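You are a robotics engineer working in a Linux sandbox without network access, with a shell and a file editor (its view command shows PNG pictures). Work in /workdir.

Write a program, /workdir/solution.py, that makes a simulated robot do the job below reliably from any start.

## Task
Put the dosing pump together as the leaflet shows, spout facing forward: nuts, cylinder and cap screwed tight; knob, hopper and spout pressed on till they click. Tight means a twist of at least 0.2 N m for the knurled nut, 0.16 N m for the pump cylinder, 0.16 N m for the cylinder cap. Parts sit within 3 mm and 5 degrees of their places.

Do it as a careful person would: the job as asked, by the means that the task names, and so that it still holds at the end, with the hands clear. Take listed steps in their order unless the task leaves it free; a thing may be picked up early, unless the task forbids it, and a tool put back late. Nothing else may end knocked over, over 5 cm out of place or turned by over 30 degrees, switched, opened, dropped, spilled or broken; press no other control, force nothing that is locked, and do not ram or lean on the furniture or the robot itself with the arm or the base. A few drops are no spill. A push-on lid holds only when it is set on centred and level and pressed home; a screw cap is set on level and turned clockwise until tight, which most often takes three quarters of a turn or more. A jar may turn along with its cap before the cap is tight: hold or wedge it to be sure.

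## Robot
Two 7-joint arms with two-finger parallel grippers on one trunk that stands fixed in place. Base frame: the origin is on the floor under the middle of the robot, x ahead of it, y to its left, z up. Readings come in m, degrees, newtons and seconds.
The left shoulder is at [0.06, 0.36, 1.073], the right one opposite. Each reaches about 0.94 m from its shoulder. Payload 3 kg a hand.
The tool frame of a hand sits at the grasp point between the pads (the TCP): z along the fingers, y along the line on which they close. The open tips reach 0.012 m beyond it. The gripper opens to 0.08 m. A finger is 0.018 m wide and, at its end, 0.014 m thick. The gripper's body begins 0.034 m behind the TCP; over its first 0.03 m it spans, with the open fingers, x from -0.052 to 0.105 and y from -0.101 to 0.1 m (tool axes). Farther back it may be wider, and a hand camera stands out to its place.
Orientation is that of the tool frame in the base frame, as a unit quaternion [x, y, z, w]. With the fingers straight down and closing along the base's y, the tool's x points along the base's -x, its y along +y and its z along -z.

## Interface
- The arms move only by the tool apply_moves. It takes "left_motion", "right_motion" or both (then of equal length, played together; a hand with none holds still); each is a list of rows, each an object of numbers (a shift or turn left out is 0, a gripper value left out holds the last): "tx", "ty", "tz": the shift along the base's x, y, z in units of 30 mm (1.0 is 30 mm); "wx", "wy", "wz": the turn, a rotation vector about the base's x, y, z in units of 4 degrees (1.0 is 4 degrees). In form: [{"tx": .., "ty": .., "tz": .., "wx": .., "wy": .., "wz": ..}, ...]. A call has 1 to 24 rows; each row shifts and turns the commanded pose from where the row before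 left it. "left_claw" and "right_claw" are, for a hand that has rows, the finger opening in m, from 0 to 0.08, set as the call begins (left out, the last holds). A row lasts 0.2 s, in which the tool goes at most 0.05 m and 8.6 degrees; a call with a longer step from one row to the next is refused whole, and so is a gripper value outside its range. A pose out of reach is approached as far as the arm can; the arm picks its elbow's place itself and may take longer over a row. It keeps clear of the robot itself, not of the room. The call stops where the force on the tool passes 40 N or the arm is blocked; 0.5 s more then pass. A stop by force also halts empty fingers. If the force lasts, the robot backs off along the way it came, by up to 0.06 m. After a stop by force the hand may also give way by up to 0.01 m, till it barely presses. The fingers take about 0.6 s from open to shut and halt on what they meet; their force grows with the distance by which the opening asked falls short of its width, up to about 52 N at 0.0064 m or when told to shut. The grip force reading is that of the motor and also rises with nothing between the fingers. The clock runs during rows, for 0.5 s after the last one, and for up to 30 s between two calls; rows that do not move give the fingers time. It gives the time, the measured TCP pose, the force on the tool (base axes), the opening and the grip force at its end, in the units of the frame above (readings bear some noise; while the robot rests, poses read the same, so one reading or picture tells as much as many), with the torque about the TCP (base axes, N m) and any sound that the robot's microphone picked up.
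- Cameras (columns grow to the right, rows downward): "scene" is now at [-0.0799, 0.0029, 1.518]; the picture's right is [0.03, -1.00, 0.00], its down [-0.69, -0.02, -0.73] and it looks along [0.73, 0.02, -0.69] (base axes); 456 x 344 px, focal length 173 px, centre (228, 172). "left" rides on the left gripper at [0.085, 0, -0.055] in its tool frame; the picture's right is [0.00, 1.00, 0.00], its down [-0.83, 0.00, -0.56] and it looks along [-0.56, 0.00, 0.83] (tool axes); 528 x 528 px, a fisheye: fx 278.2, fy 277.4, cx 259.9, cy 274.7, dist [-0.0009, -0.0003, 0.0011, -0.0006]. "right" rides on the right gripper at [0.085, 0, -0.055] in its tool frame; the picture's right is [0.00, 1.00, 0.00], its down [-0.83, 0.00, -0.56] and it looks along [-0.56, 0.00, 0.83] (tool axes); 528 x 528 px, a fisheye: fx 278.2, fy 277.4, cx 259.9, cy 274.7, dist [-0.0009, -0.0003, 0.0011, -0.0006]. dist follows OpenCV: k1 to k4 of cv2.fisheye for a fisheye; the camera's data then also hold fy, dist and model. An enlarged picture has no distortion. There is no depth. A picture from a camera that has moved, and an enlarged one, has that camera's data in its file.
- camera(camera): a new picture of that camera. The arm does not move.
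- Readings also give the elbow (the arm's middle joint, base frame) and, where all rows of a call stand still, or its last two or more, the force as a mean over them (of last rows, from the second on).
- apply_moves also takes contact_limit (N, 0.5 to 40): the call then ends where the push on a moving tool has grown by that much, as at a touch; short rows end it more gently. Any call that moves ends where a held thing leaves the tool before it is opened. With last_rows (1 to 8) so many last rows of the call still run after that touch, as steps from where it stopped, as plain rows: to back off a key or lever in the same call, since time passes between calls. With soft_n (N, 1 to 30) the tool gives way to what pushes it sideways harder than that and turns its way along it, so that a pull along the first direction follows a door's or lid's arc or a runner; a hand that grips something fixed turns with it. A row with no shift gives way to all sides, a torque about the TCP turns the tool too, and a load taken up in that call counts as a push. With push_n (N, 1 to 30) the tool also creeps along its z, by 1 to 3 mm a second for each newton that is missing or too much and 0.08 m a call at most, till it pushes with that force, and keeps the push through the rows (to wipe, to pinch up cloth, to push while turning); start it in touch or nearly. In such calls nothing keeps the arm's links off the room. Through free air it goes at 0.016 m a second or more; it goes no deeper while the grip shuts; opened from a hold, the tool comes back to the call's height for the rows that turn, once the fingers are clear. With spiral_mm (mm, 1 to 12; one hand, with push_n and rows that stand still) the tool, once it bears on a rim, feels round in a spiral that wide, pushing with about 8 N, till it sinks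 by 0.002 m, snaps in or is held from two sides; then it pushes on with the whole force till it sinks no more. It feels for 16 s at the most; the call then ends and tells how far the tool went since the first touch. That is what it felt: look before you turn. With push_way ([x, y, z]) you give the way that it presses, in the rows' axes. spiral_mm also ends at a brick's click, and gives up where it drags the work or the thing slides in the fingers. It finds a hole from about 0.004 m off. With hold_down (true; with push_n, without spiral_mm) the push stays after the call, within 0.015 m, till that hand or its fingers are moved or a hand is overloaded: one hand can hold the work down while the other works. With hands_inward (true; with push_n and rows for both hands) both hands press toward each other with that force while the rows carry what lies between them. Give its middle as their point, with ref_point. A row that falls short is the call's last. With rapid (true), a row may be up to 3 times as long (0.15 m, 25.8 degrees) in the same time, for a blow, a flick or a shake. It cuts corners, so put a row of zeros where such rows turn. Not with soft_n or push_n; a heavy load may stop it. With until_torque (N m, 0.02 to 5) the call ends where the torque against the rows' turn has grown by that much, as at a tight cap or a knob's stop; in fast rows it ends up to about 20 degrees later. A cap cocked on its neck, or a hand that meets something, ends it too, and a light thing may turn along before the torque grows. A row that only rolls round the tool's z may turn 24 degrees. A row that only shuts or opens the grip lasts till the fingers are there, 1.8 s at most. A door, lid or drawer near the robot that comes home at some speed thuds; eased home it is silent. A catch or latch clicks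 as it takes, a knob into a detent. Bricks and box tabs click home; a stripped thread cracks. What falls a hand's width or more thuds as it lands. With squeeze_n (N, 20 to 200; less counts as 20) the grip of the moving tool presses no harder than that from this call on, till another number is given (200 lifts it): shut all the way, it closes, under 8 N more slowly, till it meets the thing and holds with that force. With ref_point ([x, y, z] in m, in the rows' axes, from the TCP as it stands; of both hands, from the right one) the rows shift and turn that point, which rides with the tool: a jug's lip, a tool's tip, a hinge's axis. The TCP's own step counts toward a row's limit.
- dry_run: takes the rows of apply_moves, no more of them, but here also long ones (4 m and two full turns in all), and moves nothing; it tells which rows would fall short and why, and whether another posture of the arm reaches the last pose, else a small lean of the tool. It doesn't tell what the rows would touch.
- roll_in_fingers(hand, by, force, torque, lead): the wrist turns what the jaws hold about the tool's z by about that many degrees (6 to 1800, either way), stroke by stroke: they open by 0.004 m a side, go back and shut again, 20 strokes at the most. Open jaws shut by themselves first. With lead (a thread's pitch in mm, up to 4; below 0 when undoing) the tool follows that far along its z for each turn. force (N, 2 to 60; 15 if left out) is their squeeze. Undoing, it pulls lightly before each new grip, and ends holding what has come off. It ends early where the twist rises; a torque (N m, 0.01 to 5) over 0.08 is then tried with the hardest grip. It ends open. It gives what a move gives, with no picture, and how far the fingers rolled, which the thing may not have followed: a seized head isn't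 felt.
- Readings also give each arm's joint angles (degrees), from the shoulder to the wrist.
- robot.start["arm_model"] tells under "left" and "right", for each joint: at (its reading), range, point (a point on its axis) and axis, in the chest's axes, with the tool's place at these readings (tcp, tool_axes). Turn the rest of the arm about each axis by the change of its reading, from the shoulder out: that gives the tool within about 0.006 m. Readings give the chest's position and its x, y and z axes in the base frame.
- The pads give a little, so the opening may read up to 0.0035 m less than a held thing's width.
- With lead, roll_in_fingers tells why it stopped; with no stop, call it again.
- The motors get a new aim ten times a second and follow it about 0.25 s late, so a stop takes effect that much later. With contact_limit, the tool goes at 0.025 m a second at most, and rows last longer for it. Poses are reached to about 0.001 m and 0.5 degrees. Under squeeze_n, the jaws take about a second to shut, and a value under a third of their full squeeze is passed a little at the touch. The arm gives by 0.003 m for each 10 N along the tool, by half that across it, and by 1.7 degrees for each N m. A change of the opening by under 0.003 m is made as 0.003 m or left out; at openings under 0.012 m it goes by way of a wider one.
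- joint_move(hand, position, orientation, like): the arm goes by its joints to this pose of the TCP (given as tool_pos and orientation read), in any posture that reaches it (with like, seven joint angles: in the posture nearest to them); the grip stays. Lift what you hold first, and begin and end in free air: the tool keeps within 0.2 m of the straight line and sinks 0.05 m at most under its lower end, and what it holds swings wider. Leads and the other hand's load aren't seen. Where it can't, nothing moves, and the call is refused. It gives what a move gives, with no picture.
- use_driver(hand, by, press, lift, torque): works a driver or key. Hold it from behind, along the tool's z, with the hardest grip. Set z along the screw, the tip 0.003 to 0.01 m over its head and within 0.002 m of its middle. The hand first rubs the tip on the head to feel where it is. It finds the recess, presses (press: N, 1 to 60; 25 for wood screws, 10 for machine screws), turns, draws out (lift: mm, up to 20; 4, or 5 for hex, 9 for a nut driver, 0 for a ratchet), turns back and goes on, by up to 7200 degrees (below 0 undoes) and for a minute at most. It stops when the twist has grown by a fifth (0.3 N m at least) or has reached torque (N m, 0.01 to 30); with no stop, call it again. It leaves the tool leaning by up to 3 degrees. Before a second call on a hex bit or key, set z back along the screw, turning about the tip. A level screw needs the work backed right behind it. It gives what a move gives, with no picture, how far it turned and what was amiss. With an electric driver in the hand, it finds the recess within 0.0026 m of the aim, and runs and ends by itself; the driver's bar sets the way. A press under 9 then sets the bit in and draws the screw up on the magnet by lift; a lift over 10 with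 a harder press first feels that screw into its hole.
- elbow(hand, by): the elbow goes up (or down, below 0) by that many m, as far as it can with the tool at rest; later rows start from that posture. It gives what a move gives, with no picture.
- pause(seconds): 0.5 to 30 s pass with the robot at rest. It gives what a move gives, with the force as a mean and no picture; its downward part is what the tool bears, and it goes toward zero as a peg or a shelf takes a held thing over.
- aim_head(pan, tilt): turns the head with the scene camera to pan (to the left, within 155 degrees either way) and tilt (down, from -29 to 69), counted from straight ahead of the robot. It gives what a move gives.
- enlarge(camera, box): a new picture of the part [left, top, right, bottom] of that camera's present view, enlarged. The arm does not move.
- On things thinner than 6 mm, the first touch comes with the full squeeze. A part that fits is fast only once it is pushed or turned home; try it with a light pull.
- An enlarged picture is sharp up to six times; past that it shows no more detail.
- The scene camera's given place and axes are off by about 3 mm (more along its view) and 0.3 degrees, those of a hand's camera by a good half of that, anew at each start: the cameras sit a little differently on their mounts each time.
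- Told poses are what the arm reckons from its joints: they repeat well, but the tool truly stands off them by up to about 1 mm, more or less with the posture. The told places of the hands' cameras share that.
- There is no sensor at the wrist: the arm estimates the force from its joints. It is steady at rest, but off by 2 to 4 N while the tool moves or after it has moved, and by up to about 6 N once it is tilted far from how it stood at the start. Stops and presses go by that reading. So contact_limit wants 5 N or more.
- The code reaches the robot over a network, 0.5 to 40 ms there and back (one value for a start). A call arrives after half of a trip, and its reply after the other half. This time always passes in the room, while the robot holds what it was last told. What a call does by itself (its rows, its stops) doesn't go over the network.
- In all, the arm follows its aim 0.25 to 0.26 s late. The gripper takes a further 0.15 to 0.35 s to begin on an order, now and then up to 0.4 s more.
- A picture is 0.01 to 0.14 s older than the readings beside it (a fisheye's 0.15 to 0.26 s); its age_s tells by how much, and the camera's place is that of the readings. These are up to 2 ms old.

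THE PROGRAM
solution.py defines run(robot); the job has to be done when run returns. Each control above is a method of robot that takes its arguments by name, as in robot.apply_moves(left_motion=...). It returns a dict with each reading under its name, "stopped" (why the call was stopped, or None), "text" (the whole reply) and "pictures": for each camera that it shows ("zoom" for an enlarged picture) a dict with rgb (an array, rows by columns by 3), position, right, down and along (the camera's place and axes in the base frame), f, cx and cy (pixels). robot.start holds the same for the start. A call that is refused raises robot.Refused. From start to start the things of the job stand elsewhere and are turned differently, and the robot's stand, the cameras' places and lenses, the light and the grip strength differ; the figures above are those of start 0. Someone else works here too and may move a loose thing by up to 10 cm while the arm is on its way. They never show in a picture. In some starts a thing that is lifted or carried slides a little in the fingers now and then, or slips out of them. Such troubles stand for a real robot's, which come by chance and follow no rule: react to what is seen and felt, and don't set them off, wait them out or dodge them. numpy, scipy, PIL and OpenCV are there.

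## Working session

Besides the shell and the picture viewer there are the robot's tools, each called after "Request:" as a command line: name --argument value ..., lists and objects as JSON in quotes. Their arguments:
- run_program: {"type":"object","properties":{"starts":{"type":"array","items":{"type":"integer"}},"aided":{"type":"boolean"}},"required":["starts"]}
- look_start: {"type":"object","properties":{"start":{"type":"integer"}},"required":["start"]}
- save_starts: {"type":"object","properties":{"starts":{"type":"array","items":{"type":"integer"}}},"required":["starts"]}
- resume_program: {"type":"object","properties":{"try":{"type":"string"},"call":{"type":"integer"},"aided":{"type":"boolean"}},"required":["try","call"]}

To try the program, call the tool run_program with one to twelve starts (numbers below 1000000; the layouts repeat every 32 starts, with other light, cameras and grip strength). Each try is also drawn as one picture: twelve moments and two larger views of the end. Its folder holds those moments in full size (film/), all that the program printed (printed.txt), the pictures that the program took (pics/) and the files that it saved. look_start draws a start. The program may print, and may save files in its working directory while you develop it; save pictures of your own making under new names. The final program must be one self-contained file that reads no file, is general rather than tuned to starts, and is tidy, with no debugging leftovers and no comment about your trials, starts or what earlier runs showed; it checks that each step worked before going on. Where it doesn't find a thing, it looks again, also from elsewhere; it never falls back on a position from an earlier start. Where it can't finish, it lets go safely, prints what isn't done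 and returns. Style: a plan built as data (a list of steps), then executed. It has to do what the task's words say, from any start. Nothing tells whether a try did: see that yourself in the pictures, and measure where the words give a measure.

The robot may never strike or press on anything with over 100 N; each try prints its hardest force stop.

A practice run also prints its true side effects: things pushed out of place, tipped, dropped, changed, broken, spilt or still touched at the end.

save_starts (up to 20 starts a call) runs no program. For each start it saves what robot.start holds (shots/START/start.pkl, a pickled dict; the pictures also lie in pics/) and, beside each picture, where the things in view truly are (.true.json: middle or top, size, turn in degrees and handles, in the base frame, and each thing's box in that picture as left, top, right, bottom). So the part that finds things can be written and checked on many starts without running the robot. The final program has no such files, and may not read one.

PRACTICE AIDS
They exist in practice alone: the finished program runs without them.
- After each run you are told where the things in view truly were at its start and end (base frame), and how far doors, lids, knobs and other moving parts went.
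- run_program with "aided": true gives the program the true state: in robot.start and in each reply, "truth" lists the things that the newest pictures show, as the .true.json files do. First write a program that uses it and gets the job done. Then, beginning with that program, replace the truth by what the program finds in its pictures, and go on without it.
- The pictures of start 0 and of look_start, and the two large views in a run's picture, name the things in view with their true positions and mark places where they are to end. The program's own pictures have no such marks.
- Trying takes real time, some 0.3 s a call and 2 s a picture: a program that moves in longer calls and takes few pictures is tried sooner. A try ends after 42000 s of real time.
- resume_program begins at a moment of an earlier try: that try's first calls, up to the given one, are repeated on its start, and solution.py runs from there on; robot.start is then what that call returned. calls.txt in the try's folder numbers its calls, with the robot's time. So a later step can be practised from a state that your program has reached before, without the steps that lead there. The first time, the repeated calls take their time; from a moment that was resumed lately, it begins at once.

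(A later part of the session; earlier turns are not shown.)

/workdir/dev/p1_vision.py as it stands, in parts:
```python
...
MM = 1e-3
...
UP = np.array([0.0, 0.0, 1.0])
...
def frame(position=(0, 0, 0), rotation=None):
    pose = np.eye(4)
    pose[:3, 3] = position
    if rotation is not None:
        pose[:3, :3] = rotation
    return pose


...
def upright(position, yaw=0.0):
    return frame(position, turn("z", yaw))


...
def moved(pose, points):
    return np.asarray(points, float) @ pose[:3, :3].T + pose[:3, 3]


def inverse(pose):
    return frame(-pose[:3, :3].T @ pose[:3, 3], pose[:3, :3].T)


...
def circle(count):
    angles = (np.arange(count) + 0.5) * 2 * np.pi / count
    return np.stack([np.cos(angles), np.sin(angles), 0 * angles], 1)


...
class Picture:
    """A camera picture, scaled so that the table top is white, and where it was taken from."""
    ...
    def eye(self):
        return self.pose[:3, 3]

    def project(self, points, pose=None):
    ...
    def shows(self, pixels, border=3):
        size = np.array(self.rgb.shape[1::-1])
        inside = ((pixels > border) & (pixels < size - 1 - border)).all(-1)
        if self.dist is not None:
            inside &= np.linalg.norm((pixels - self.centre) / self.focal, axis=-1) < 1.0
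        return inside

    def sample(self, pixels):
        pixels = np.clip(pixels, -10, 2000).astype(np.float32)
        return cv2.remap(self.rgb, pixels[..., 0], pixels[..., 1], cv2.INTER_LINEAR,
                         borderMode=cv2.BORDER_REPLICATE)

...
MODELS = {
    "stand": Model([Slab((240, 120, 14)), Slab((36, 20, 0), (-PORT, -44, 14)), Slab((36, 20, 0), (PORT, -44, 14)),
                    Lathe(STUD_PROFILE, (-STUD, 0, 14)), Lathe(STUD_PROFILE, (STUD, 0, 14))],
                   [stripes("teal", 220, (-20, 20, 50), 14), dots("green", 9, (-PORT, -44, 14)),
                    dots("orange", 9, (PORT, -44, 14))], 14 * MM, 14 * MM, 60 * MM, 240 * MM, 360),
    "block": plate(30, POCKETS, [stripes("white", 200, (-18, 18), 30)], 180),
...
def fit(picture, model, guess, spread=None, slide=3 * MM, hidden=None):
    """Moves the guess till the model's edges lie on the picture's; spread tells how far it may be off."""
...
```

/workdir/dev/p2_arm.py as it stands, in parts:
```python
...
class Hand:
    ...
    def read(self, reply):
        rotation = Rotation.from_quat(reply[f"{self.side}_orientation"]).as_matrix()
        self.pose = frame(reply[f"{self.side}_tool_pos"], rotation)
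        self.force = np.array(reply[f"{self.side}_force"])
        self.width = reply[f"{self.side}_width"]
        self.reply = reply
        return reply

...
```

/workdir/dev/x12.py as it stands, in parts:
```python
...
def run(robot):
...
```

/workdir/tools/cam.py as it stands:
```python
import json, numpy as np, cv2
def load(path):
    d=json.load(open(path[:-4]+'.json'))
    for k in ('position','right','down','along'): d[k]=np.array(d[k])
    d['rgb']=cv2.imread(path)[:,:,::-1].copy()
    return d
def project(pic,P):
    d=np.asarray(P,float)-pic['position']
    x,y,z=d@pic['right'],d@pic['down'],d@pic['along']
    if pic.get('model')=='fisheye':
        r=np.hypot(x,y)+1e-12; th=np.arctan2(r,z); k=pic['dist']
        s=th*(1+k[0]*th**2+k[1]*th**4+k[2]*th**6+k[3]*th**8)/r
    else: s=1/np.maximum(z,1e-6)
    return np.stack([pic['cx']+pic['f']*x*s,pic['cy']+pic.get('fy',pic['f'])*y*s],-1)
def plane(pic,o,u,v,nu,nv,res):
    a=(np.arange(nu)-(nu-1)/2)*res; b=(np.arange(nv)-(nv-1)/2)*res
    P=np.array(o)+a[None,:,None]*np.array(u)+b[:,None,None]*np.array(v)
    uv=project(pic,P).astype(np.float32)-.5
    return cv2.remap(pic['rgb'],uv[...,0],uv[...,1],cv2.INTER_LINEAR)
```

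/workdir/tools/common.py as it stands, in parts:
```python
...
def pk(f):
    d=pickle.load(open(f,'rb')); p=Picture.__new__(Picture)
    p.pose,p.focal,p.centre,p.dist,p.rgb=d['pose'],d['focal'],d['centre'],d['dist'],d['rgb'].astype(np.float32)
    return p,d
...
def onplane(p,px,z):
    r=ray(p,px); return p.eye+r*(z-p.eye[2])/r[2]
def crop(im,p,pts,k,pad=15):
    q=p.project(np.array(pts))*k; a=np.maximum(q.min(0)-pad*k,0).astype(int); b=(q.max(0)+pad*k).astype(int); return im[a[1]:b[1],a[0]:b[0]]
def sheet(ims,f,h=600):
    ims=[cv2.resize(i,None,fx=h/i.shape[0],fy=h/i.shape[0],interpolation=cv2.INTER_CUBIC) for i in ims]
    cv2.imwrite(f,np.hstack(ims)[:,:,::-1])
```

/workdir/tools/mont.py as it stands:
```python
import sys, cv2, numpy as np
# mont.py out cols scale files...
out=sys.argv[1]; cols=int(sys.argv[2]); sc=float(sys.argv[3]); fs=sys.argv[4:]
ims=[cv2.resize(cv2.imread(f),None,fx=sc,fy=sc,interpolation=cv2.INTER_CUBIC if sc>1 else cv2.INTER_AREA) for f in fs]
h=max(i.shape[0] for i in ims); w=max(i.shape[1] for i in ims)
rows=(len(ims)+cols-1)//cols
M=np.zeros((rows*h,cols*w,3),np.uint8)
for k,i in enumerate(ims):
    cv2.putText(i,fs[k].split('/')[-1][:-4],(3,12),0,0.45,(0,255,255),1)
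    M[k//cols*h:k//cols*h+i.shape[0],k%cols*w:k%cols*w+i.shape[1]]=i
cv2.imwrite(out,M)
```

View /tmp/m.png

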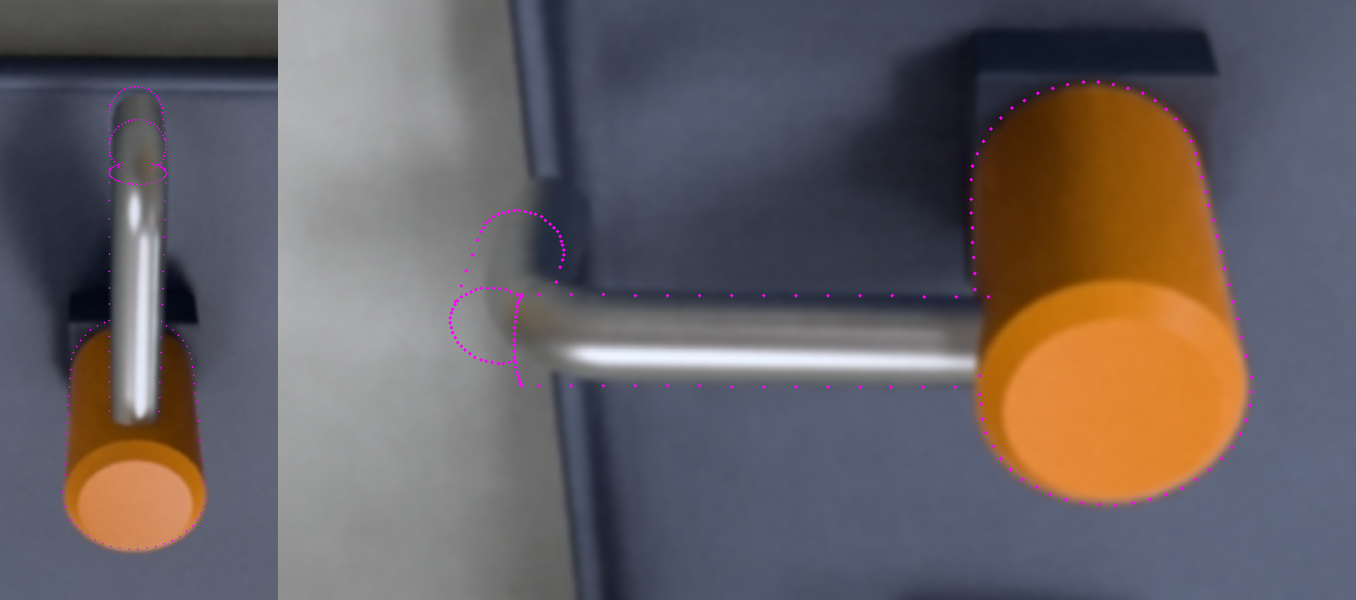

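```bash
cd /workdir && cat > /tmp/a.py <<'E'
exec(open('/workdir/tools/common.py').read())
np.set_printoptions(precision=4)
def rings(p,at,rz,k=3,im=None):
    if im is None: im=cv2.resize(np.clip(p.rgb*175,0,255).astype(np.uint8),None,fx=k,fy=k,interpolation=cv2.INTER_CUBIC)
    for r,z in rz:
        for q in p.project(circle(60)*r*MM+at+UP*z*MM): cv2.circle(im,tuple(np.round((q+.5)*k-.5).astype(int).tolist()),1,(255,0,255),-1)
    return im
ims=[]
p,d=pk('data/r026/v03_rod.pkl'); print(p.eye)
capm=MODELS['cap']; s=fit(p,capm,upright([.617,.06,.864]),slide=.004); print('cap',s.pose[:3,3],s.support)
at=np.r_[s.pose[:2,3],.812]
im=rings(p,at,[(20.5,68),(5,68),(5,89),(4,90),(4,99),(3,100)]); ims.append(im)
p,d=pk('data/r024/v03_piston.pkl'); at=d['items'][0][:3,3]; print(at)
im=rings(p,at,[(12.5,16),(5,16),(5,89),(4,90),(4,99),(3,100)]); ims.append(crop(im,p,[at,at+UP*.1],3,50))
p,d=pk('data/r024/v02_cyl.pkl'); at=np.r_[d['items'][0][:2,3],.797]; print(at)
im=rings(p,at,[(17,10),(17,76),(13,76)]); ims.append(crop(im,p,[at,at+UP*.08],3,90))
sheet(ims,'/tmp/m.png',850)
E
python /tmp/a.py
```

```text
[0.5313 0.0616 1.0067]
cap [0.6167 0.0602 0.8641] 0.47123806153591435
[ 0.8514 -0.2603  0.7449]
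[0.6175 0.0602 0.797 ]
```

View /tmp/m.png

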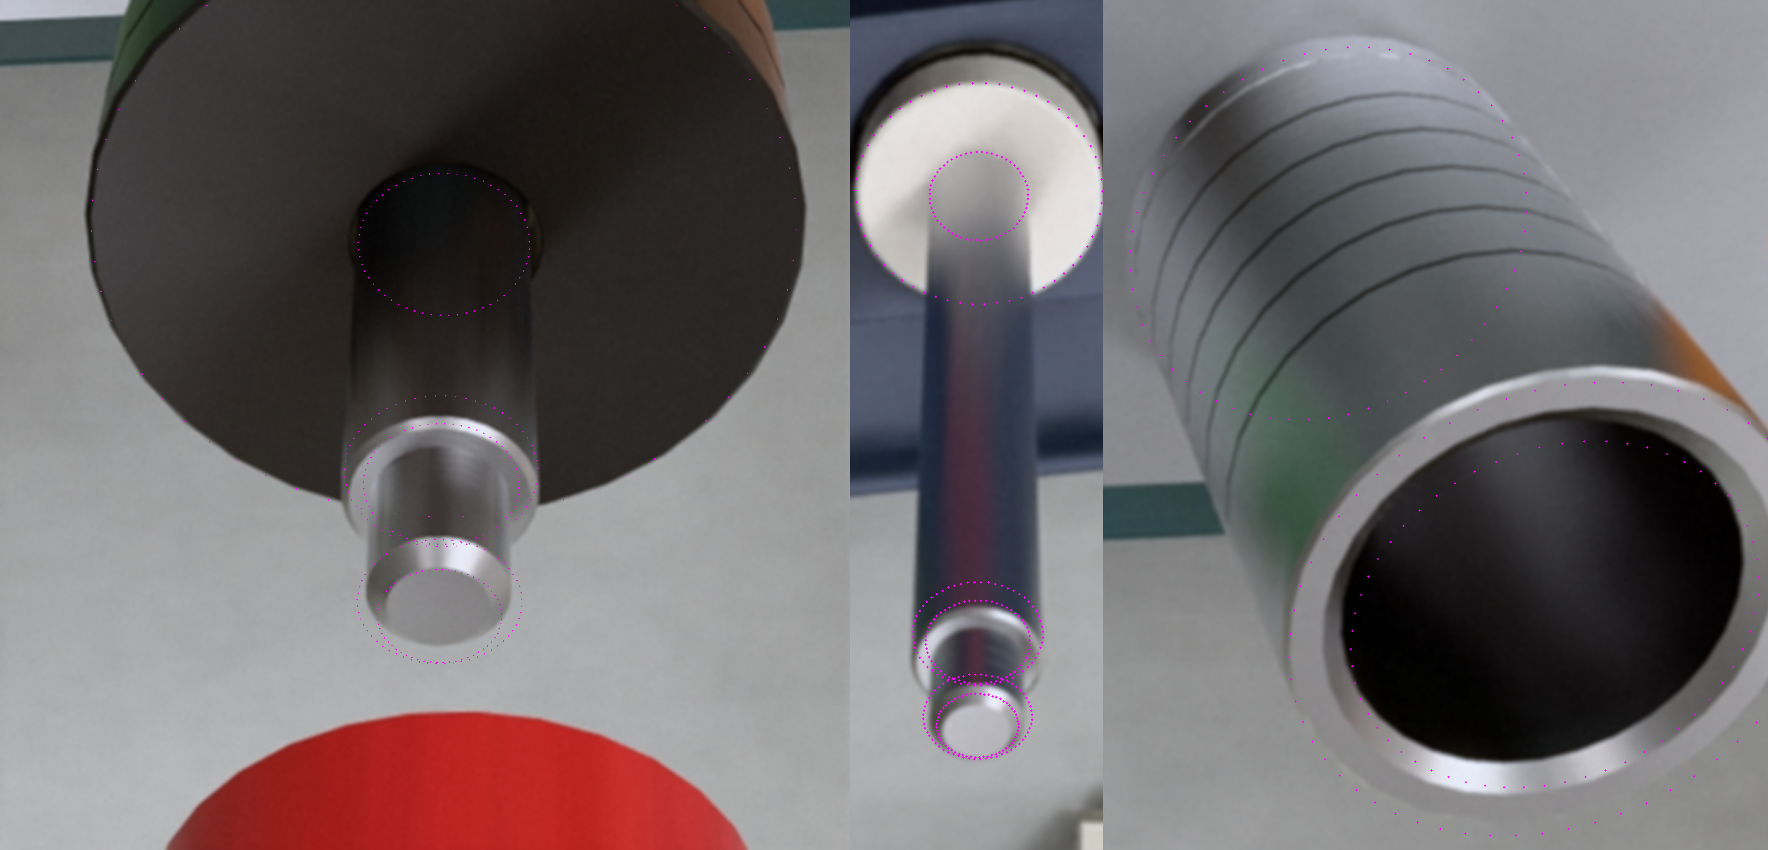

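```bash
cd /workdir && cat > tools/hough.py <<'E'
exec(open('/workdir/tools/common.py').read())
from scipy.optimize import minimize
from scipy.ndimage import maximum_filter
np.set_printoptions(precision=4)
def resp(p,pose,r,z,sector=None,n=72):
    c=circle(n); pts=moved(pose,c*r*MM+UP*z*MM); q=p.project(pts); run=p.project(moved(pose,c*r*MM+UP*z*MM+1e-4*np.cross(UP,c)))-q
    nr=run[:,::-1]*[1,-1]/np.linalg.norm(run,axis=1,keepdims=True)
    g=np.linalg.norm(p.sample((q+nr*.7)[None])-p.sample((q-nr*.7)[None]),axis=-1)[0]
    e=moved(inverse(pose),p.eye)[:2]; k=c[:,:2]@e/np.linalg.norm(e)
    ok=p.shows(q)&({None:k>-2,'near':k>-.1,'far':k<.1}[sector])
    return (g/(g+.06))[ok].mean()
def axis(p,pose,rings):
    f=lambda v:-sum(resp(p,pose@frame([v[0]*MM,v[1]*MM,0]),r+v[2+i],z,s) for i,(r,z,s) in enumerate(rings))
    best=min((minimize(f,np.r_[x,y,np.zeros(len(rings))],method='Nelder-Mead',options=dict(initial_simplex=np.r_[x,y,np.zeros(len(rings))]+np.vstack([np.zeros(2+len(rings)),.3*np.eye(2+len(rings))]))) for x in(-1,0,1) for y in (-.6,.6)),key=lambda r:r.fun)
    pose=pose@frame([*best.x[:2]*MM,0]); print(' axis',pose[:3,3],'radii',(np.array([r[0] for r in rings])+best.x[2:]).round(2),'resp %.2f'%(-best.fun/len(rings))); return pose
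def peaks(p,pose,rs,zs,n=8):
    for s in ('near','far'):
        H=np.array([[resp(p,pose,r,z,s) for r in rs] for z in zs]); M=(H==maximum_filter(H,5))
        I=sorted(zip(*np.nonzero(M)),key=lambda ij:-H[ij])[:n]
        print('  ',s,' '.join('(%.1f,%.1f)%.2f'%(rs[j],zs[i],H[i,j]) for i,j in I))
E
cat > /tmp/a.py <<'E'
exec(open('/workdir/tools/hough.py').read())
A=np.arange
print('rod'); p,d=pk('data/r026/v03_rod.pkl'); po=axis(p,upright([.616,.06,.812]),[(2.5,100,None)]); peaks(p,po,A(2,6,.1),A(86,101,.15))
print('cap in rod pic'); po=axis(p,upright([.6167,.06,.864]),[(20.5,16,None)]); peaks(p,po,A(19,22,.1),A(12,17,.15),4);peaks(p,po,A(4.5,7,.1),A(14,17,.15),3)
print('piston'); p,d=pk('data/r024/v03_piston.pkl'); po=axis(p,d['items'][0],[(12.4,16,None)]); peaks(p,po,A(2,6,.1),A(86,101,.15)); peaks(p,po,A(10,14,.1),A(-1,17,.2))
for f in ('v02_cyl','v05_cyl','v08_cyl'):
    print(f); p,d=pk(f'data/r024/{f}.pkl'); po=axis(p,upright([.617,.06,.797]),[(14.2,76,None),(16.5,76,None)]); peaks(p,po,A(12,18,.1),A(72,77,.15),5); peaks(p,po,A(16,18,.1),A(8,70,.25),9)
print('cap'); p,d=pk('data/r024/v06_cap.pkl'); po=axis(p,d['items'][0],[(20.5,16,None),(5.6,16,None)]); peaks(p,po,A(19,22,.1),A(-1,17,.2))
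print('knob'); p,d=pk('data/r026/v01_knob.pkl'); po=axis(p,d['items'][0],[(9.5,22,None)]); peaks(p,po,A(9,14,.1),A(-1,23,.2))
print('hopper'); p,d=pk('data/r026/v04_hopper.pkl'); po=axis(p,d['items'][0],[(28,92,None),(26,92,None)]); peaks(p,po,A(25,30,.15),A(55,93,.3)); peaks(p,po,A(9,13,.15),A(5,40,.3),4)
print('spout'); p,d=pk('data/r026/v08_spout.pkl'); po=axis(p,upright([.790,-.341,.745]),[(8.3,44,None)]); peaks(p,po,A(7,11,.1),A(8,45,.2),5)
print('ring'); p,d=pk('data/r026/v06_cov.pkl'); po=axis(p,upright([.6198,.004,.787]),[(18,20,'near'),(8.5,20,'near')]); peaks(p,po,A(7,20,.15),A(17,22,.2),5)
E
python /tmp/a.py
```

```text
rod
 axis [0.6152 0.0602 0.812 ] radii [3.47] resp 0.75
   near (5.0,92.8)0.79 (4.6,93.2)0.77 (3.5,100.1)0.75 (4.4,91.9)0.70 (2.4,100.9)0.69 (2.3,89.0)0.62 (2.1,98.2)0.62 (3.2,90.2)0.60
   far (3.5,100.0)0.75 (5.0,92.6)0.61 (2.6,100.9)0.47 (5.1,90.1)0.46 (3.2,94.7)0.46 (3.2,92.5)0.46 (2.0,96.1)0.44 (3.5,94.3)0.44
cap in rod pic
 axis [0.6162 0.0603 0.864 ] radii [20.87] resp 0.76
   near (20.8,15.8)0.79 (21.0,13.7)0.60 (21.2,12.0)0.53 (19.9,14.4)0.25
   far (20.9,15.9)0.75 (21.9,17.0)0.14 (19.3,12.8)0.13 (19.0,13.1)0.12
   near (5.7,16.7)0.50 (6.3,16.0)0.13 (6.7,15.8)0.12
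   far (5.7,16.6)0.27 (5.3,16.1)0.19 (5.3,15.4)0.18
piston
 axis [ 0.8514 -0.2602  0.7449] radii [12.55] resp 0.81
   near (4.5,91.3)0.85 (4.5,92.5)0.81 (3.2,92.3)0.78 (2.9,91.7)0.78 (3.1,89.3)0.78 (2.0,97.3)0.77 (2.1,88.0)0.77 (3.6,99.7)0.76
   far (2.5,100.4)0.76 (3.5,99.2)0.71 (3.4,100.0)0.71 (3.6,93.7)0.65 (5.1,89.3)0.65 (3.7,93.2)0.65 (4.6,92.3)0.64 (4.7,91.9)0.64
   near (12.5,9.4)0.89 (12.6,16.2)0.89 (13.6,12.4)0.77 (13.7,7.8)0.77 (11.8,5.8)0.74 (12.8,5.4)0.72 (13.7,10.2)0.69 (11.6,2.8)0.68
   far (12.7,15.4)0.74 (13.8,2.4)0.40 (13.8,0.2)0.40 (13.8,4.2)0.40 (13.8,0.8)0.40 (13.8,5.4)0.40 (13.2,-1.0)0.38 (13.3,1.0)0.38
v02_cyl
 axis [0.6166 0.0597 0.797 ] radii [14.41 16.52] resp 0.71
   near (14.4,76.1)0.85 (12.8,73.1)0.74 (12.9,74.6)0.72 (17.0,75.8)0.70 (16.6,76.2)0.70
   far (12.9,74.4)0.91 (14.4,76.1)0.73 (14.4,72.2)0.58 (16.5,76.1)0.52 (17.2,72.2)0.44
   near (17.2,49.0)0.69 (17.1,56.8)0.69 (17.2,41.0)0.67 (16.9,41.2)0.66 (17.2,33.0)0.65 (17.2,24.8)0.64 (16.9,25.2)0.62 (16.2,30.5)0.55 (16.2,22.2)0.53
   far (17.3,68.2)0.45 (17.0,24.5)0.34 (16.2,25.8)0.32 (17.2,17.8)0.30 (17.3,65.5)0.30 (17.5,17.2)0.30 (16.0,27.2)0.28 (17.2,26.5)0.28 (16.6,66.2)0.28
v05_cyl
 axis [0.6164 0.0606 0.797 ] radii [14.4  17.02] resp 0.57
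   near (14.4,76.1)0.85 (16.5,76.1)0.75 (16.8,77.0)0.73 (17.0,75.8)0.73 (16.7,74.9)0.72
   far (14.4,76.2)0.41 (14.3,77.0)0.40 (14.6,75.2)0.39 (16.9,74.7)0.36 (17.0,75.8)0.36
   near (17.2,57.2)0.67 (17.1,48.8)0.64 (17.3,49.5)0.64 (17.2,41.0)0.62 (17.2,32.8)0.58 (17.1,33.8)0.57 (17.1,10.5)0.56 (17.0,24.2)0.56 (17.1,16.0)0.50
   far (17.8,46.0)0.40 (17.4,46.8)0.40 (17.4,43.8)0.36 (16.5,47.5)0.36 (17.3,50.8)0.35 (16.1,48.2)0.34 (17.9,43.2)0.33 (17.4,49.0)0.32 (17.4,56.8)0.32
v08_cyl
 axis [0.6167 0.0602 0.797 ] radii [14.43 16.56] resp 0.68
   near (14.4,75.9)0.88 (16.6,74.7)0.75 (17.0,75.6)0.75 (16.6,76.1)0.75 (13.0,73.1)0.64
   far (12.9,74.6)0.66 (14.5,75.9)0.62 (17.1,75.2)0.49 (16.6,75.9)0.48 (16.8,72.2)0.31
   near (17.2,57.0)0.70 (17.2,48.8)0.69 (17.2,40.8)0.68 (17.3,33.0)0.65 (17.3,25.0)0.61 (17.2,14.8)0.56 (17.2,16.0)0.55 (16.9,13.8)0.54 (17.1,10.2)0.54
   far (16.7,19.5)0.38 (17.9,17.5)0.37 (17.4,18.2)0.37 (17.3,12.0)0.37 (16.3,20.2)0.35 (17.4,67.5)0.34 (16.3,14.0)0.33 (16.0,14.5)0.33 (17.4,10.8)0.32
cap
 axis [ 0.7742 -0.1936  0.7451] radii [20.5   5.48] resp 0.78
   near (20.5,15.8)0.72 (20.7,0.4)0.67 (21.1,9.6)0.48 (20.8,10.2)0.47 (19.4,6.4)0.36 (19.6,5.6)0.36 (19.0,1.6)0.20 (19.8,2.8)0.19
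   far (20.4,16.2)0.76 (21.6,9.6)0.20 (21.8,7.0)0.18 (21.5,4.2)0.16 (21.5,5.2)0.16 (21.4,6.0)0.16 (21.8,5.2)0.16 (21.9,2.8)0.16
knob
 axis [ 0.7857 -0.2695  0.7448] radii [8.98] resp 0.69
   near (13.0,18.0)0.80 (13.0,0.4)0.70 (9.0,22.0)0.68 (13.2,8.8)0.59 (10.9,3.2)0.41 (10.4,2.0)0.40 (10.4,12.0)0.39 (9.8,0.8)0.38
   far (13.0,17.8)0.81 (9.0,22.0)0.70 (13.5,14.6)0.49 (13.5,11.0)0.26 (13.3,1.2)0.24 (13.4,10.0)0.24 (13.2,-0.6)0.23 (13.2,8.8)0.23
hopper
 axis [ 0.8615 -0.3359  0.745 ] radii [27.99 25.88] resp 0.84
   near (25.9,92.2)0.88 (28.0,91.9)0.80 (28.1,60.1)0.59 (25.7,88.3)0.59 (26.3,88.9)0.59 (25.7,55.0)0.40 (28.3,65.2)0.39 (28.3,89.2)0.39
   far (25.9,91.9)0.85 (28.0,91.9)0.83 (28.7,88.9)0.65 (28.6,57.1)0.25 (29.3,60.1)0.24 (28.9,65.5)0.24 (28.7,81.7)0.23 (28.6,82.6)0.23
   near (11.1,9.5)0.57 (10.8,5.0)0.42 (12.3,7.7)0.40 (12.6,18.2)0.24
   far (9.6,39.8)0.38 (10.4,38.9)0.37 (11.3,37.7)0.37 (11.9,36.8)0.36
spout
 axis [ 0.789 -0.341  0.745] radii [9.86] resp 0.82
   near (9.9,44.0)0.81 (9.7,12.6)0.70 (7.5,44.8)0.54 (10.0,40.0)0.42 (10.4,23.8)0.39
   far (9.8,44.2)0.84 (10.6,18.0)0.47 (10.5,12.0)0.45 (10.9,14.6)0.39 (10.4,23.2)0.34
ring
 axis [0.6199 0.0052 0.787 ] radii [18.12  8.34] resp 0.87
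   near (8.4,20.0)0.89 (9.3,19.8)0.88 (9.3,21.8)0.87 (18.1,20.0)0.85 (8.2,17.4)0.85
   far (8.5,18.0)0.57 (9.7,18.0)0.56 (18.4,19.0)0.56 (18.6,17.8)0.56 (18.0,20.4)0.56
```

```bash
cd /workdir && python tools/mont.py /tmp/m.png 6 0.55 data/r016/*zoom.png && python tools/mont.py /tmp/m2.png 5 0.55 data/r021/*zoom.png data/r022/*zoom.png
```

```text
(no output)
```

View /tmp/m.png

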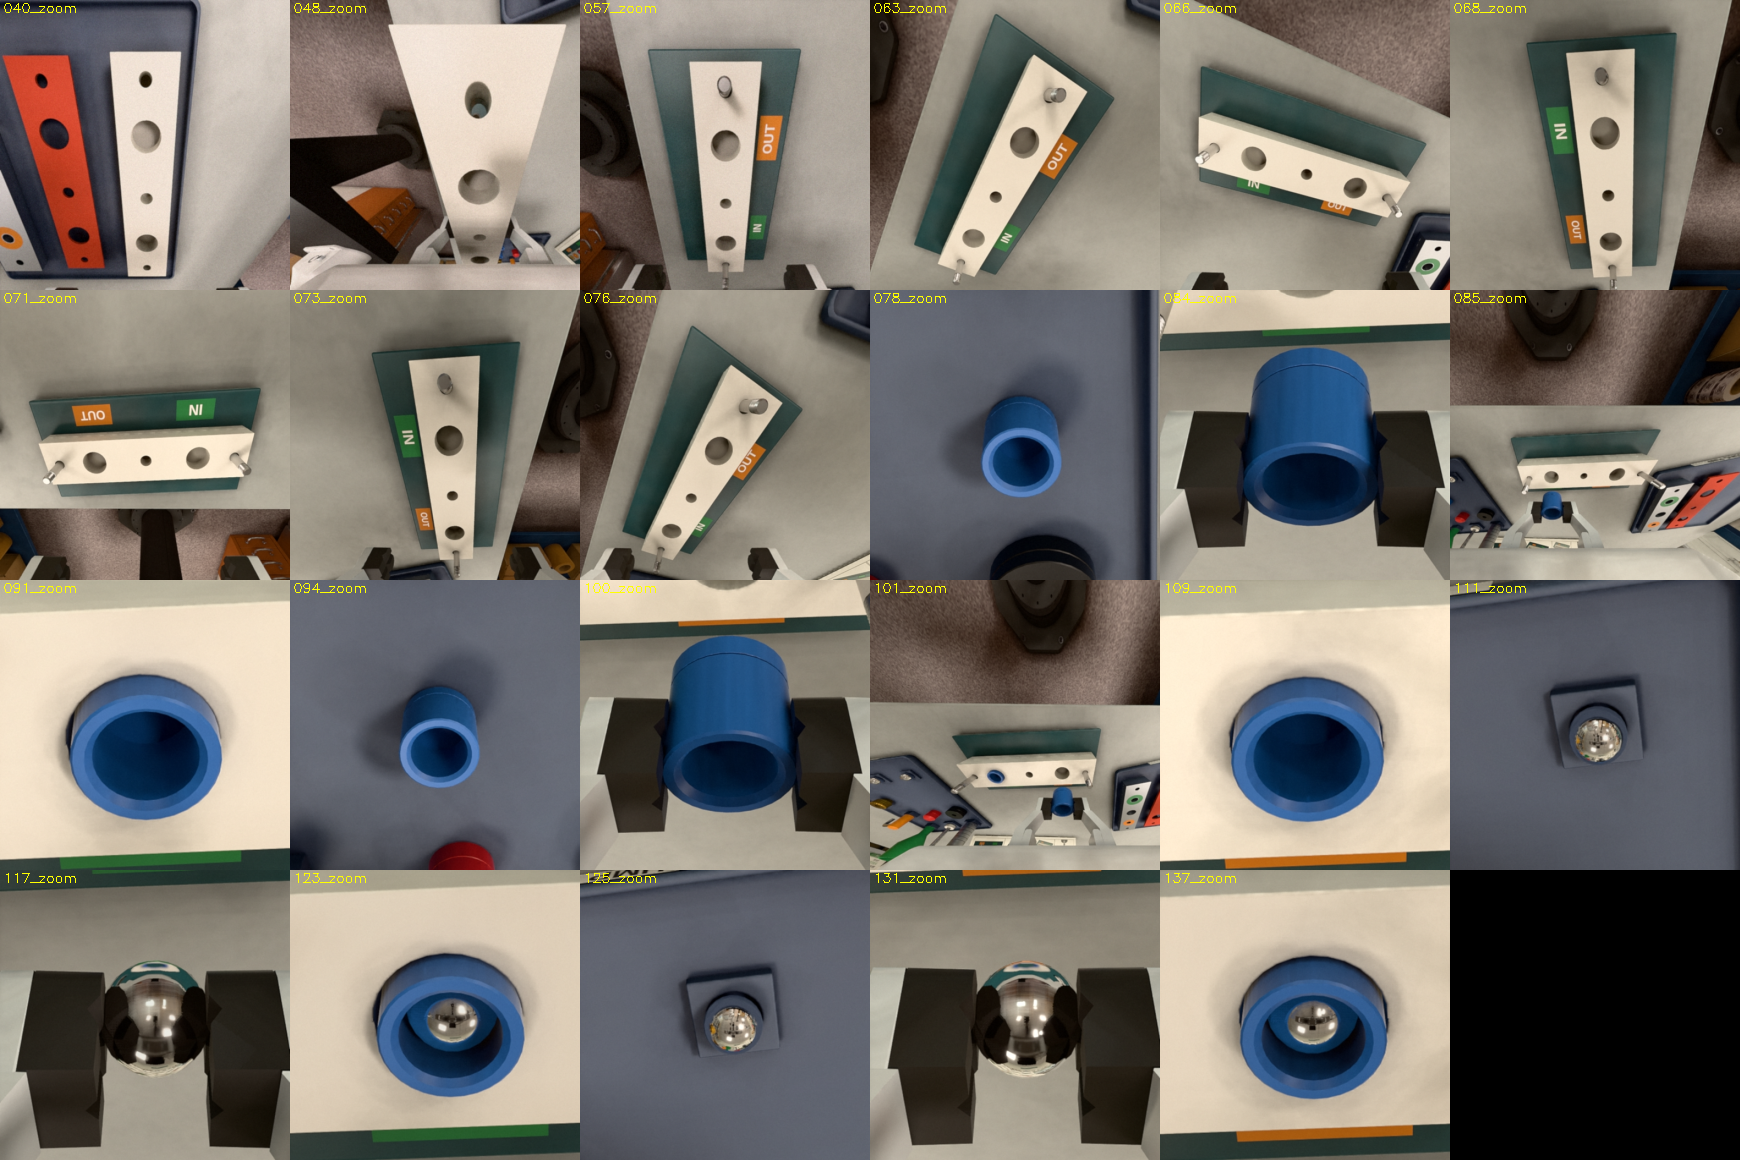

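View /tmp/m2.png

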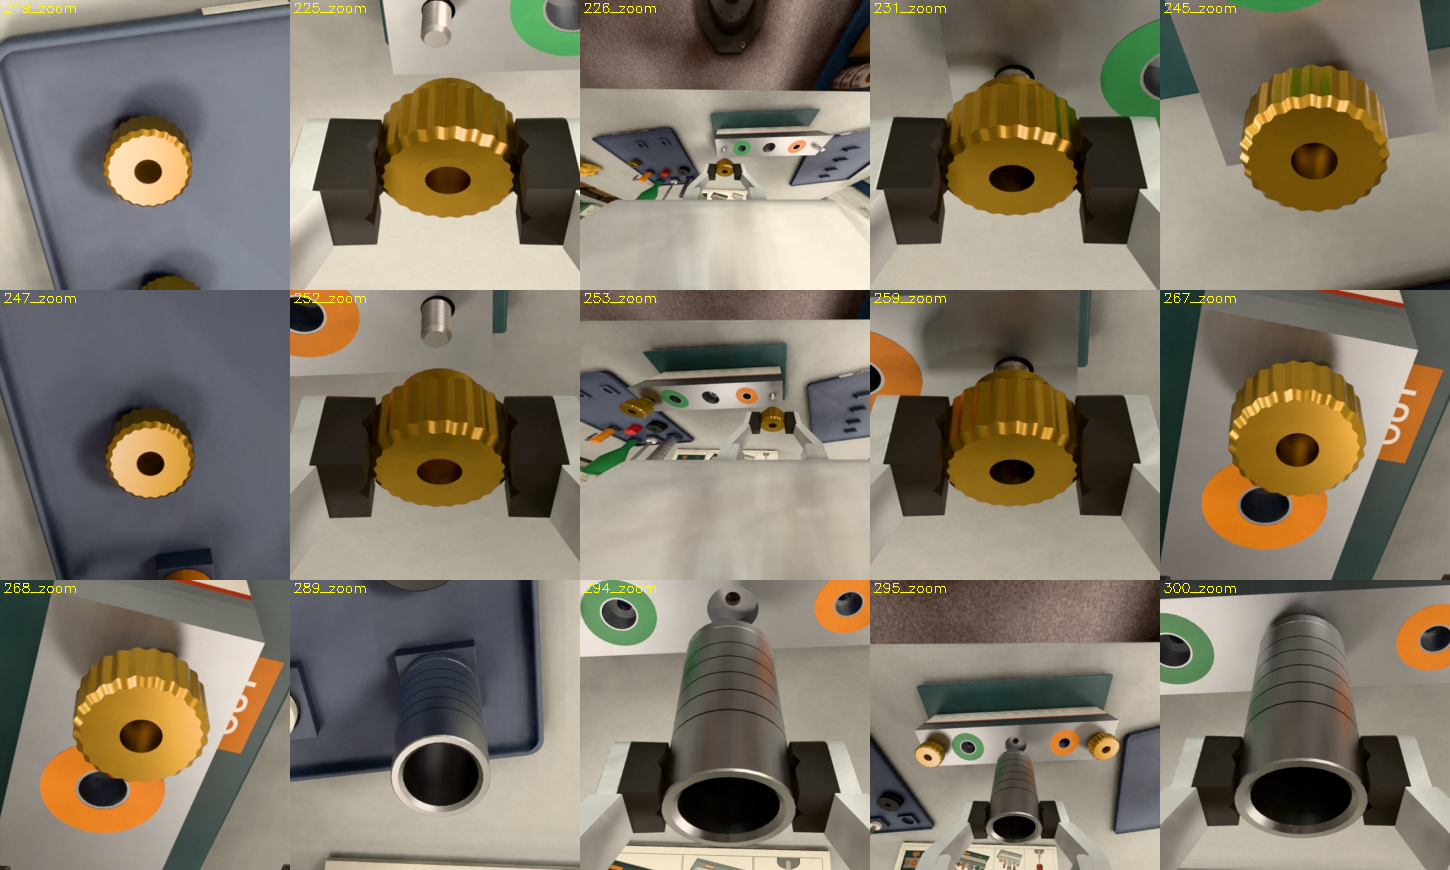

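```bash
cd /workdir && cat > /tmp/a.py <<'E'
exec(open('/workdir/tools/hough.py').read())
A=np.arange
def L(f): return Picture(load(f))
def guess(p,px,z,foot): q=onplane(p,px,z); return upright([q[0],q[1],foot])
for f,px,z,foot in (('r016/091',(266,305),.790,.766),('r016/109',(268,308),.790,.766),('r016/078',(275,313),.769,.745)):
    p=L(f'data/{f}_zoom.png'); print(f); po=axis(p,guess(p,px,z,foot),[(10,24,None),(11.5,24,None)]); peaks(p,po,A(7.5,13,.1),A(17,25,.15),6)
p=L('data/r016/078_zoom.png'); peaks(p,po,A(10,13,.1),A(-1,8,.15),4)
for f,px,z,foot in (('r021/219',(269,312),.763,.745),('r021/247',(273,316),.763,.745)):
    p=L(f'data/{f}_zoom.png'); print(f); po=axis(p,guess(p,px,z,foot),[(4.3,18,None)]); peaks(p,po,A(11.5,15,.1),A(3,19,.2),5)
p=L('data/r021/252_zoom.png'); po=axis(p,guess(p,(266,64),.819,.754),[(2.8,65,None)]); peaks(p,po,A(2,5.5,.1),A(51,66,.15),6)
p=L('data/r022/294_zoom.png'); 
po=axis(p,guess(p,(72,60),.807,.787),[(18,20,None),(9.3,20,None)]); peaks(p,po,A(7,19,.1),A(19,21,.2),5)
po=axis(p,guess(p,(488,46),.807,.787),[(16.5,20,None),(7.3,20,None)]); peaks(p,po,A(5,19,.1),A(19,21,.2),5)
po=axis(p,guess(p,(278,48),.807,.787),[(12.3,20,None)]); peaks(p,po,A(3,14,.1),A(8,21,.2),5)
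p=L('data/r021/226_zoom.png'); print(p.rgb.shape)
E
python /tmp/a.py; cat tools/t_detect.py; cat dev/x1.py dev/x2.py dev/e6.py
```

```text
r016/091
 axis [0.6151 0.0045 0.766 ] radii [11.56 11.66] resp 0.57
   near (11.9,24.8)0.84 (8.5,18.3)0.44 (10.0,19.5)0.42 (7.8,17.0)0.42 (9.4,18.6)0.39 (9.1,17.9)0.38
   far (12.0,23.4)0.42 (12.1,22.5)0.38 (10.9,24.9)0.35 (12.9,24.9)0.34 (12.9,21.6)0.31 (12.9,19.8)0.30
r016/109
 axis [0.6098 0.115  0.766 ] radii [10.42 11.59] resp 0.41
   near (11.6,24.2)0.81 (11.2,23.3)0.70 (8.7,18.9)0.44 (8.3,18.2)0.43 (9.7,18.8)0.39 (9.1,17.9)0.38
   far (11.6,23.9)0.43 (12.6,22.7)0.37 (11.8,22.4)0.36 (12.9,24.9)0.35 (12.1,20.7)0.32 (12.2,19.8)0.32
r016/078
 axis [ 0.7101 -0.2027  0.745 ] radii [ 9.66 11.84] resp 0.75
   near (8.4,23.0)0.83 (11.8,23.6)0.79 (9.7,24.3)0.78 (9.6,18.8)0.53 (9.4,18.3)0.52 (12.1,20.4)0.29
   far (8.4,23.0)0.82 (11.8,23.7)0.80 (9.7,24.0)0.71 (9.7,20.6)0.60 (11.7,17.3)0.50 (11.3,18.0)0.49
   near (11.9,1.9)0.61 (12.0,6.1)0.59 (11.8,0.2)0.54 (11.1,3.8)0.42
   far (12.2,6.2)0.31 (12.4,7.7)0.30 (12.6,3.2)0.29 (12.2,2.0)0.29
r021/219
 axis [ 0.6652 -0.3618  0.745 ] radii [4.27] resp 0.93
   near (12.3,18.2)0.82 (13.7,16.4)0.79 (13.7,6.6)0.64 (12.1,12.6)0.63 (12.7,3.6)0.56
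   far (12.3,18.0)0.88 (13.9,15.4)0.79 (12.8,3.0)0.32 (14.2,6.6)0.30 (11.6,4.6)0.30
r021/247
 axis [ 0.7307 -0.3527  0.745 ] radii [4.26] resp 0.93
   near (12.2,18.0)0.81 (13.7,16.4)0.75 (13.8,7.0)0.60 (12.2,13.0)0.58 (12.6,13.8)0.58
   far (12.2,18.2)0.88 (13.9,15.4)0.78 (14.2,10.6)0.35 (13.0,3.0)0.32 (12.4,3.4)0.31
 axis [0.6073 0.1526 0.754 ] radii [3.06] resp 0.54
   near (2.8,58.5)0.78 (3.1,58.9)0.78 (2.6,58.0)0.78 (2.8,59.5)0.73 (2.0,58.2)0.71 (4.7,61.6)0.64
   far (2.1,53.5)0.55 (3.1,64.9)0.55 (3.1,62.5)0.53 (3.3,52.0)0.52 (3.6,51.7)0.52 (2.7,56.5)0.51
 axis [0.6196 0.0064 0.787 ] radii [18.1  8.2] resp 0.92
   near (8.2,20.0)0.93 (9.1,20.0)0.90 (18.1,20.0)0.90 (8.5,19.0)0.85 (12.0,20.8)0.11
   far (8.2,20.0)0.94 (18.1,20.0)0.90 (9.1,20.0)0.90 (15.6,19.4)0.11 (13.6,20.8)0.11
 axis [0.6141 0.1158 0.787 ] radii [16.07  6.22] resp 0.86
   near (6.3,20.2)0.89 (7.1,20.0)0.81 (16.1,20.2)0.81 (11.5,19.0)0.11 (18.2,20.8)0.11
   far (6.2,20.0)0.91 (7.1,20.0)0.82 (16.0,20.2)0.82 (13.5,20.6)0.11 (11.9,20.6)0.11
 axis [0.6167 0.0611 0.787 ] radii [12.2] resp 0.57
   near (3.8,9.2)0.91 (12.2,20.0)0.63 (3.7,13.0)0.48 (3.0,14.6)0.46 (3.0,16.6)0.43
   far (3.8,9.4)0.87 (12.6,18.2)0.57 (12.5,18.8)0.57 (12.3,19.8)0.56 (3.0,8.0)0.51
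(528, 528, 3)
import sys; sys.path.insert(0,'/workdir/tools')
from common import *
R={};TT={}
for i in sorted(map(int,os.listdir('/workdir/data/survey'))):
    fs=sorted(glob.glob(f'/workdir/data/survey/{i}/*.png')); D=[load(f) for f in fs]
    L=Picture(D[0],white=white(D[0])); Rr=Picture(D[int(sys.argv[1])],white=white(D[1]))
    T=things(i)
    for n,m in MODELS.items():
        if m.length: continue
        tr=[t for t in T if t['name'].split()[1]==n]
        t0=time.time()
        S=detect(Rr,m,((.57,.95),(-.47,.02)),.745,count=5)
        TT.setdefault(n,[]).append(time.time()-t0)
        good=[];bad=[0]
        for s in S:
            e=min(apart(s.pose[:3,3],true_pose(t)[:3,3]) for t in tr)
            if e<.009: good.append(s)
            else: bad.append(s.score)
        R.setdefault(n,[]).append(('/'.join('%d'%(100*g.score) for g in good[:len(tr)]) or '--')+'(%d)'%(100*max(bad)))
for n in R: print(f'{n:9s} {np.mean(TT[n]):.1f}s',' '.join(R[n]))
def run(robot):
    S,L,R=hands(robot)
    R.move(frame([.5,-.4,1.05],pointing(0)))
    t=[t for t in robot.start['truth'] if t['name']=='pump stand'][0]
    s=np.array(t['centre'])+.093*turn('z',t['yaw'])[:,0]
    Q=pointing(-30)
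    L.move(frame([s[0],s[1],.87],Q),claw=.04); L.move(frame([s[0],s[1],.80],Q),contact_limit=8)
    say(L); L.move(claw=0,still=5); say(L); L.move(raised(L.aim,.008),still=1); say(L); L.move(frame([-.13,0,0])@L.aim,stride=.008); say(L); L.move(raised(L.aim,-.008)); say(L); L.move(claw=.04,still=3)
    L.move(raised(L.aim,.15),frame([.70,.32,1.04],pointing(0)),claw=.08,still=2)
    L.white=white_of(robot.camera(camera='left')['pictures']['left'])
    p=L.view()
    for n,foot in (('block',.745),('gasket',.757),('cover',.745)):
        S[n]=detect(p,MODELS[n],((.6,.9),(.2,.6)),foot)[0].pose
    S['stand']=detect(p,MODELS['stand'],((.55,.85),(-.1,.2)),TABLE)[0].pose
    y=wrapped(yaw_of(S['block']),180)
    S['block']=calibrate(L,MODELS['block'],S['block'],[y+80,y,y-90,y-175,y],[.93,.93,.93,.87,.87])
    L.move(raised(L.aim,.06),frame([*S['stand'][:2,3],.95],pointing(-85)),still=2)
    S['stand']=measure(L,MODELS['stand'],S['stand'],'stand')
    L.move(frame([*S['stand'][:2,3],.95],pointing(0)),still=2)
    S['stand']=measure(L,MODELS['stand'],S['stand'],'stand')
    L.move(frame([*S['stand'][:2,3],.88],pointing(-85)),still=2)
    S['stand']=measure(L,MODELS['stand'],S['stand'],'stand')
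    print(truth(robot,'stand'))
    save(S,L,R,'s1')
def run(robot):
    S,L,R=hands(robot,'s1')
    m=MODELS['block']; b=S['block']; y=wrapped(yaw_of(b),180); b=upright(b[:3,3],y)
    L.move(raised(L.aim,.06),frame([*b[:2,3],.93],pointing(y)),claw=.075)
    grip=pick(L,b,.765,y,.075,40)
    L.move(raised(L.aim,.11),still=2); say(L,'up')
    grip=inhand(L,m,grip,'held')
    st=S['stand']; ty=yaw_of(st)-180
    goal=upright([*st[:2,3],.752],ty)
    L.move(raised(goal,.09)@inverse(grip),still=2); say(L,'over')
    grip=inhand(L,m,grip,'held')
    align(L,raised(goal,.072)@inverse(grip))
    L.view()
    L.move(raised(L.aim,-.015),contact_limit=7,stride=.003); say(L,'enter')
    L.move(raised(L.aim,-.065),contact_limit=10,stride=.005); say(L,'down'); print((L.pose@grip)[:3,3])
    L.move(claw=.075,still=3); say(L,'open')
    L.move(raised(L.aim,.11),still=2)
    S['block']=measure(L,m,goal,'placed',spread=np.array([.003,.003,.003,1,1,2]))
    print(truth(robot,'block'))
    L.move(frame([.6,.4,1.0],pointing(0)))
    R.white=white_of(robot.camera(camera='right')['pictures']['right'])
    R.move(frame([*st[:2,3],1.0],pointing(0)))
    S['blockR']=calibrate(R,m,goal,[-60,20,90,180,90,-60],[.93,.93,.93,.93,.87,.87])
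    R.move(frame([.72,-.2,1.0],pointing(0)),still=2)
    R.white=white_of(robot.camera(camera='right')['pictures']['right'])
    save(S,L,R,'s2')
def run(robot):
    b=Bot(robot)
    t=b.truth('pump stand',robot.start)[0]; c=np.array(t['centre']); u=rz(t['yaw'])@[1,0,0]
    print(t)
    s=c+0.093*u
    R=rz(-30)@DOWN
    b.go('left',[s[0],s[1],.87],R,claw=.04)
    b.go('left',[s[0],s[1],.80],R,contact_limit=8)
    b.go('left',claw=0,still=5)
    b.go('left',b.pos('left')+[0,0,.008],contact_limit=25,still=3)
    b.go('left',b.pos('left')+[-0.14,0.0,0],step=.006,still=3)
    b.go('left',b.pos('left')+[0,0,-.008],contact_limit=25,still=3)
    b.go('left',claw=0.04,still=5)
    b.go('left',b.pos('left')+[0,0,.1])
    print(b.truth('pump stand',b.call('camera',camera='scene')))
    b.go('left',[.5,.4,1.05])
    b.go('right',[.6,-.1,1.05],rz(0)@DOWN)
    b.go('right',[.82,-.07,1.0],ry(-25)@DOWN)
    b.call('camera',camera='right')
    for box in ([130,130,390,390],[130,130,260,260],[260,130,390,260],[130,260,260,390],[260,260,390,390]):
        b.call('enlarge',camera='right',box=box)<string>:11: RuntimeWarning: Mean of empty slice.
numpy/_core/_methods.py:144: RuntimeWarning: invalid value encountered in divide
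  ret = ret.dtype.type(ret / rcount)
```

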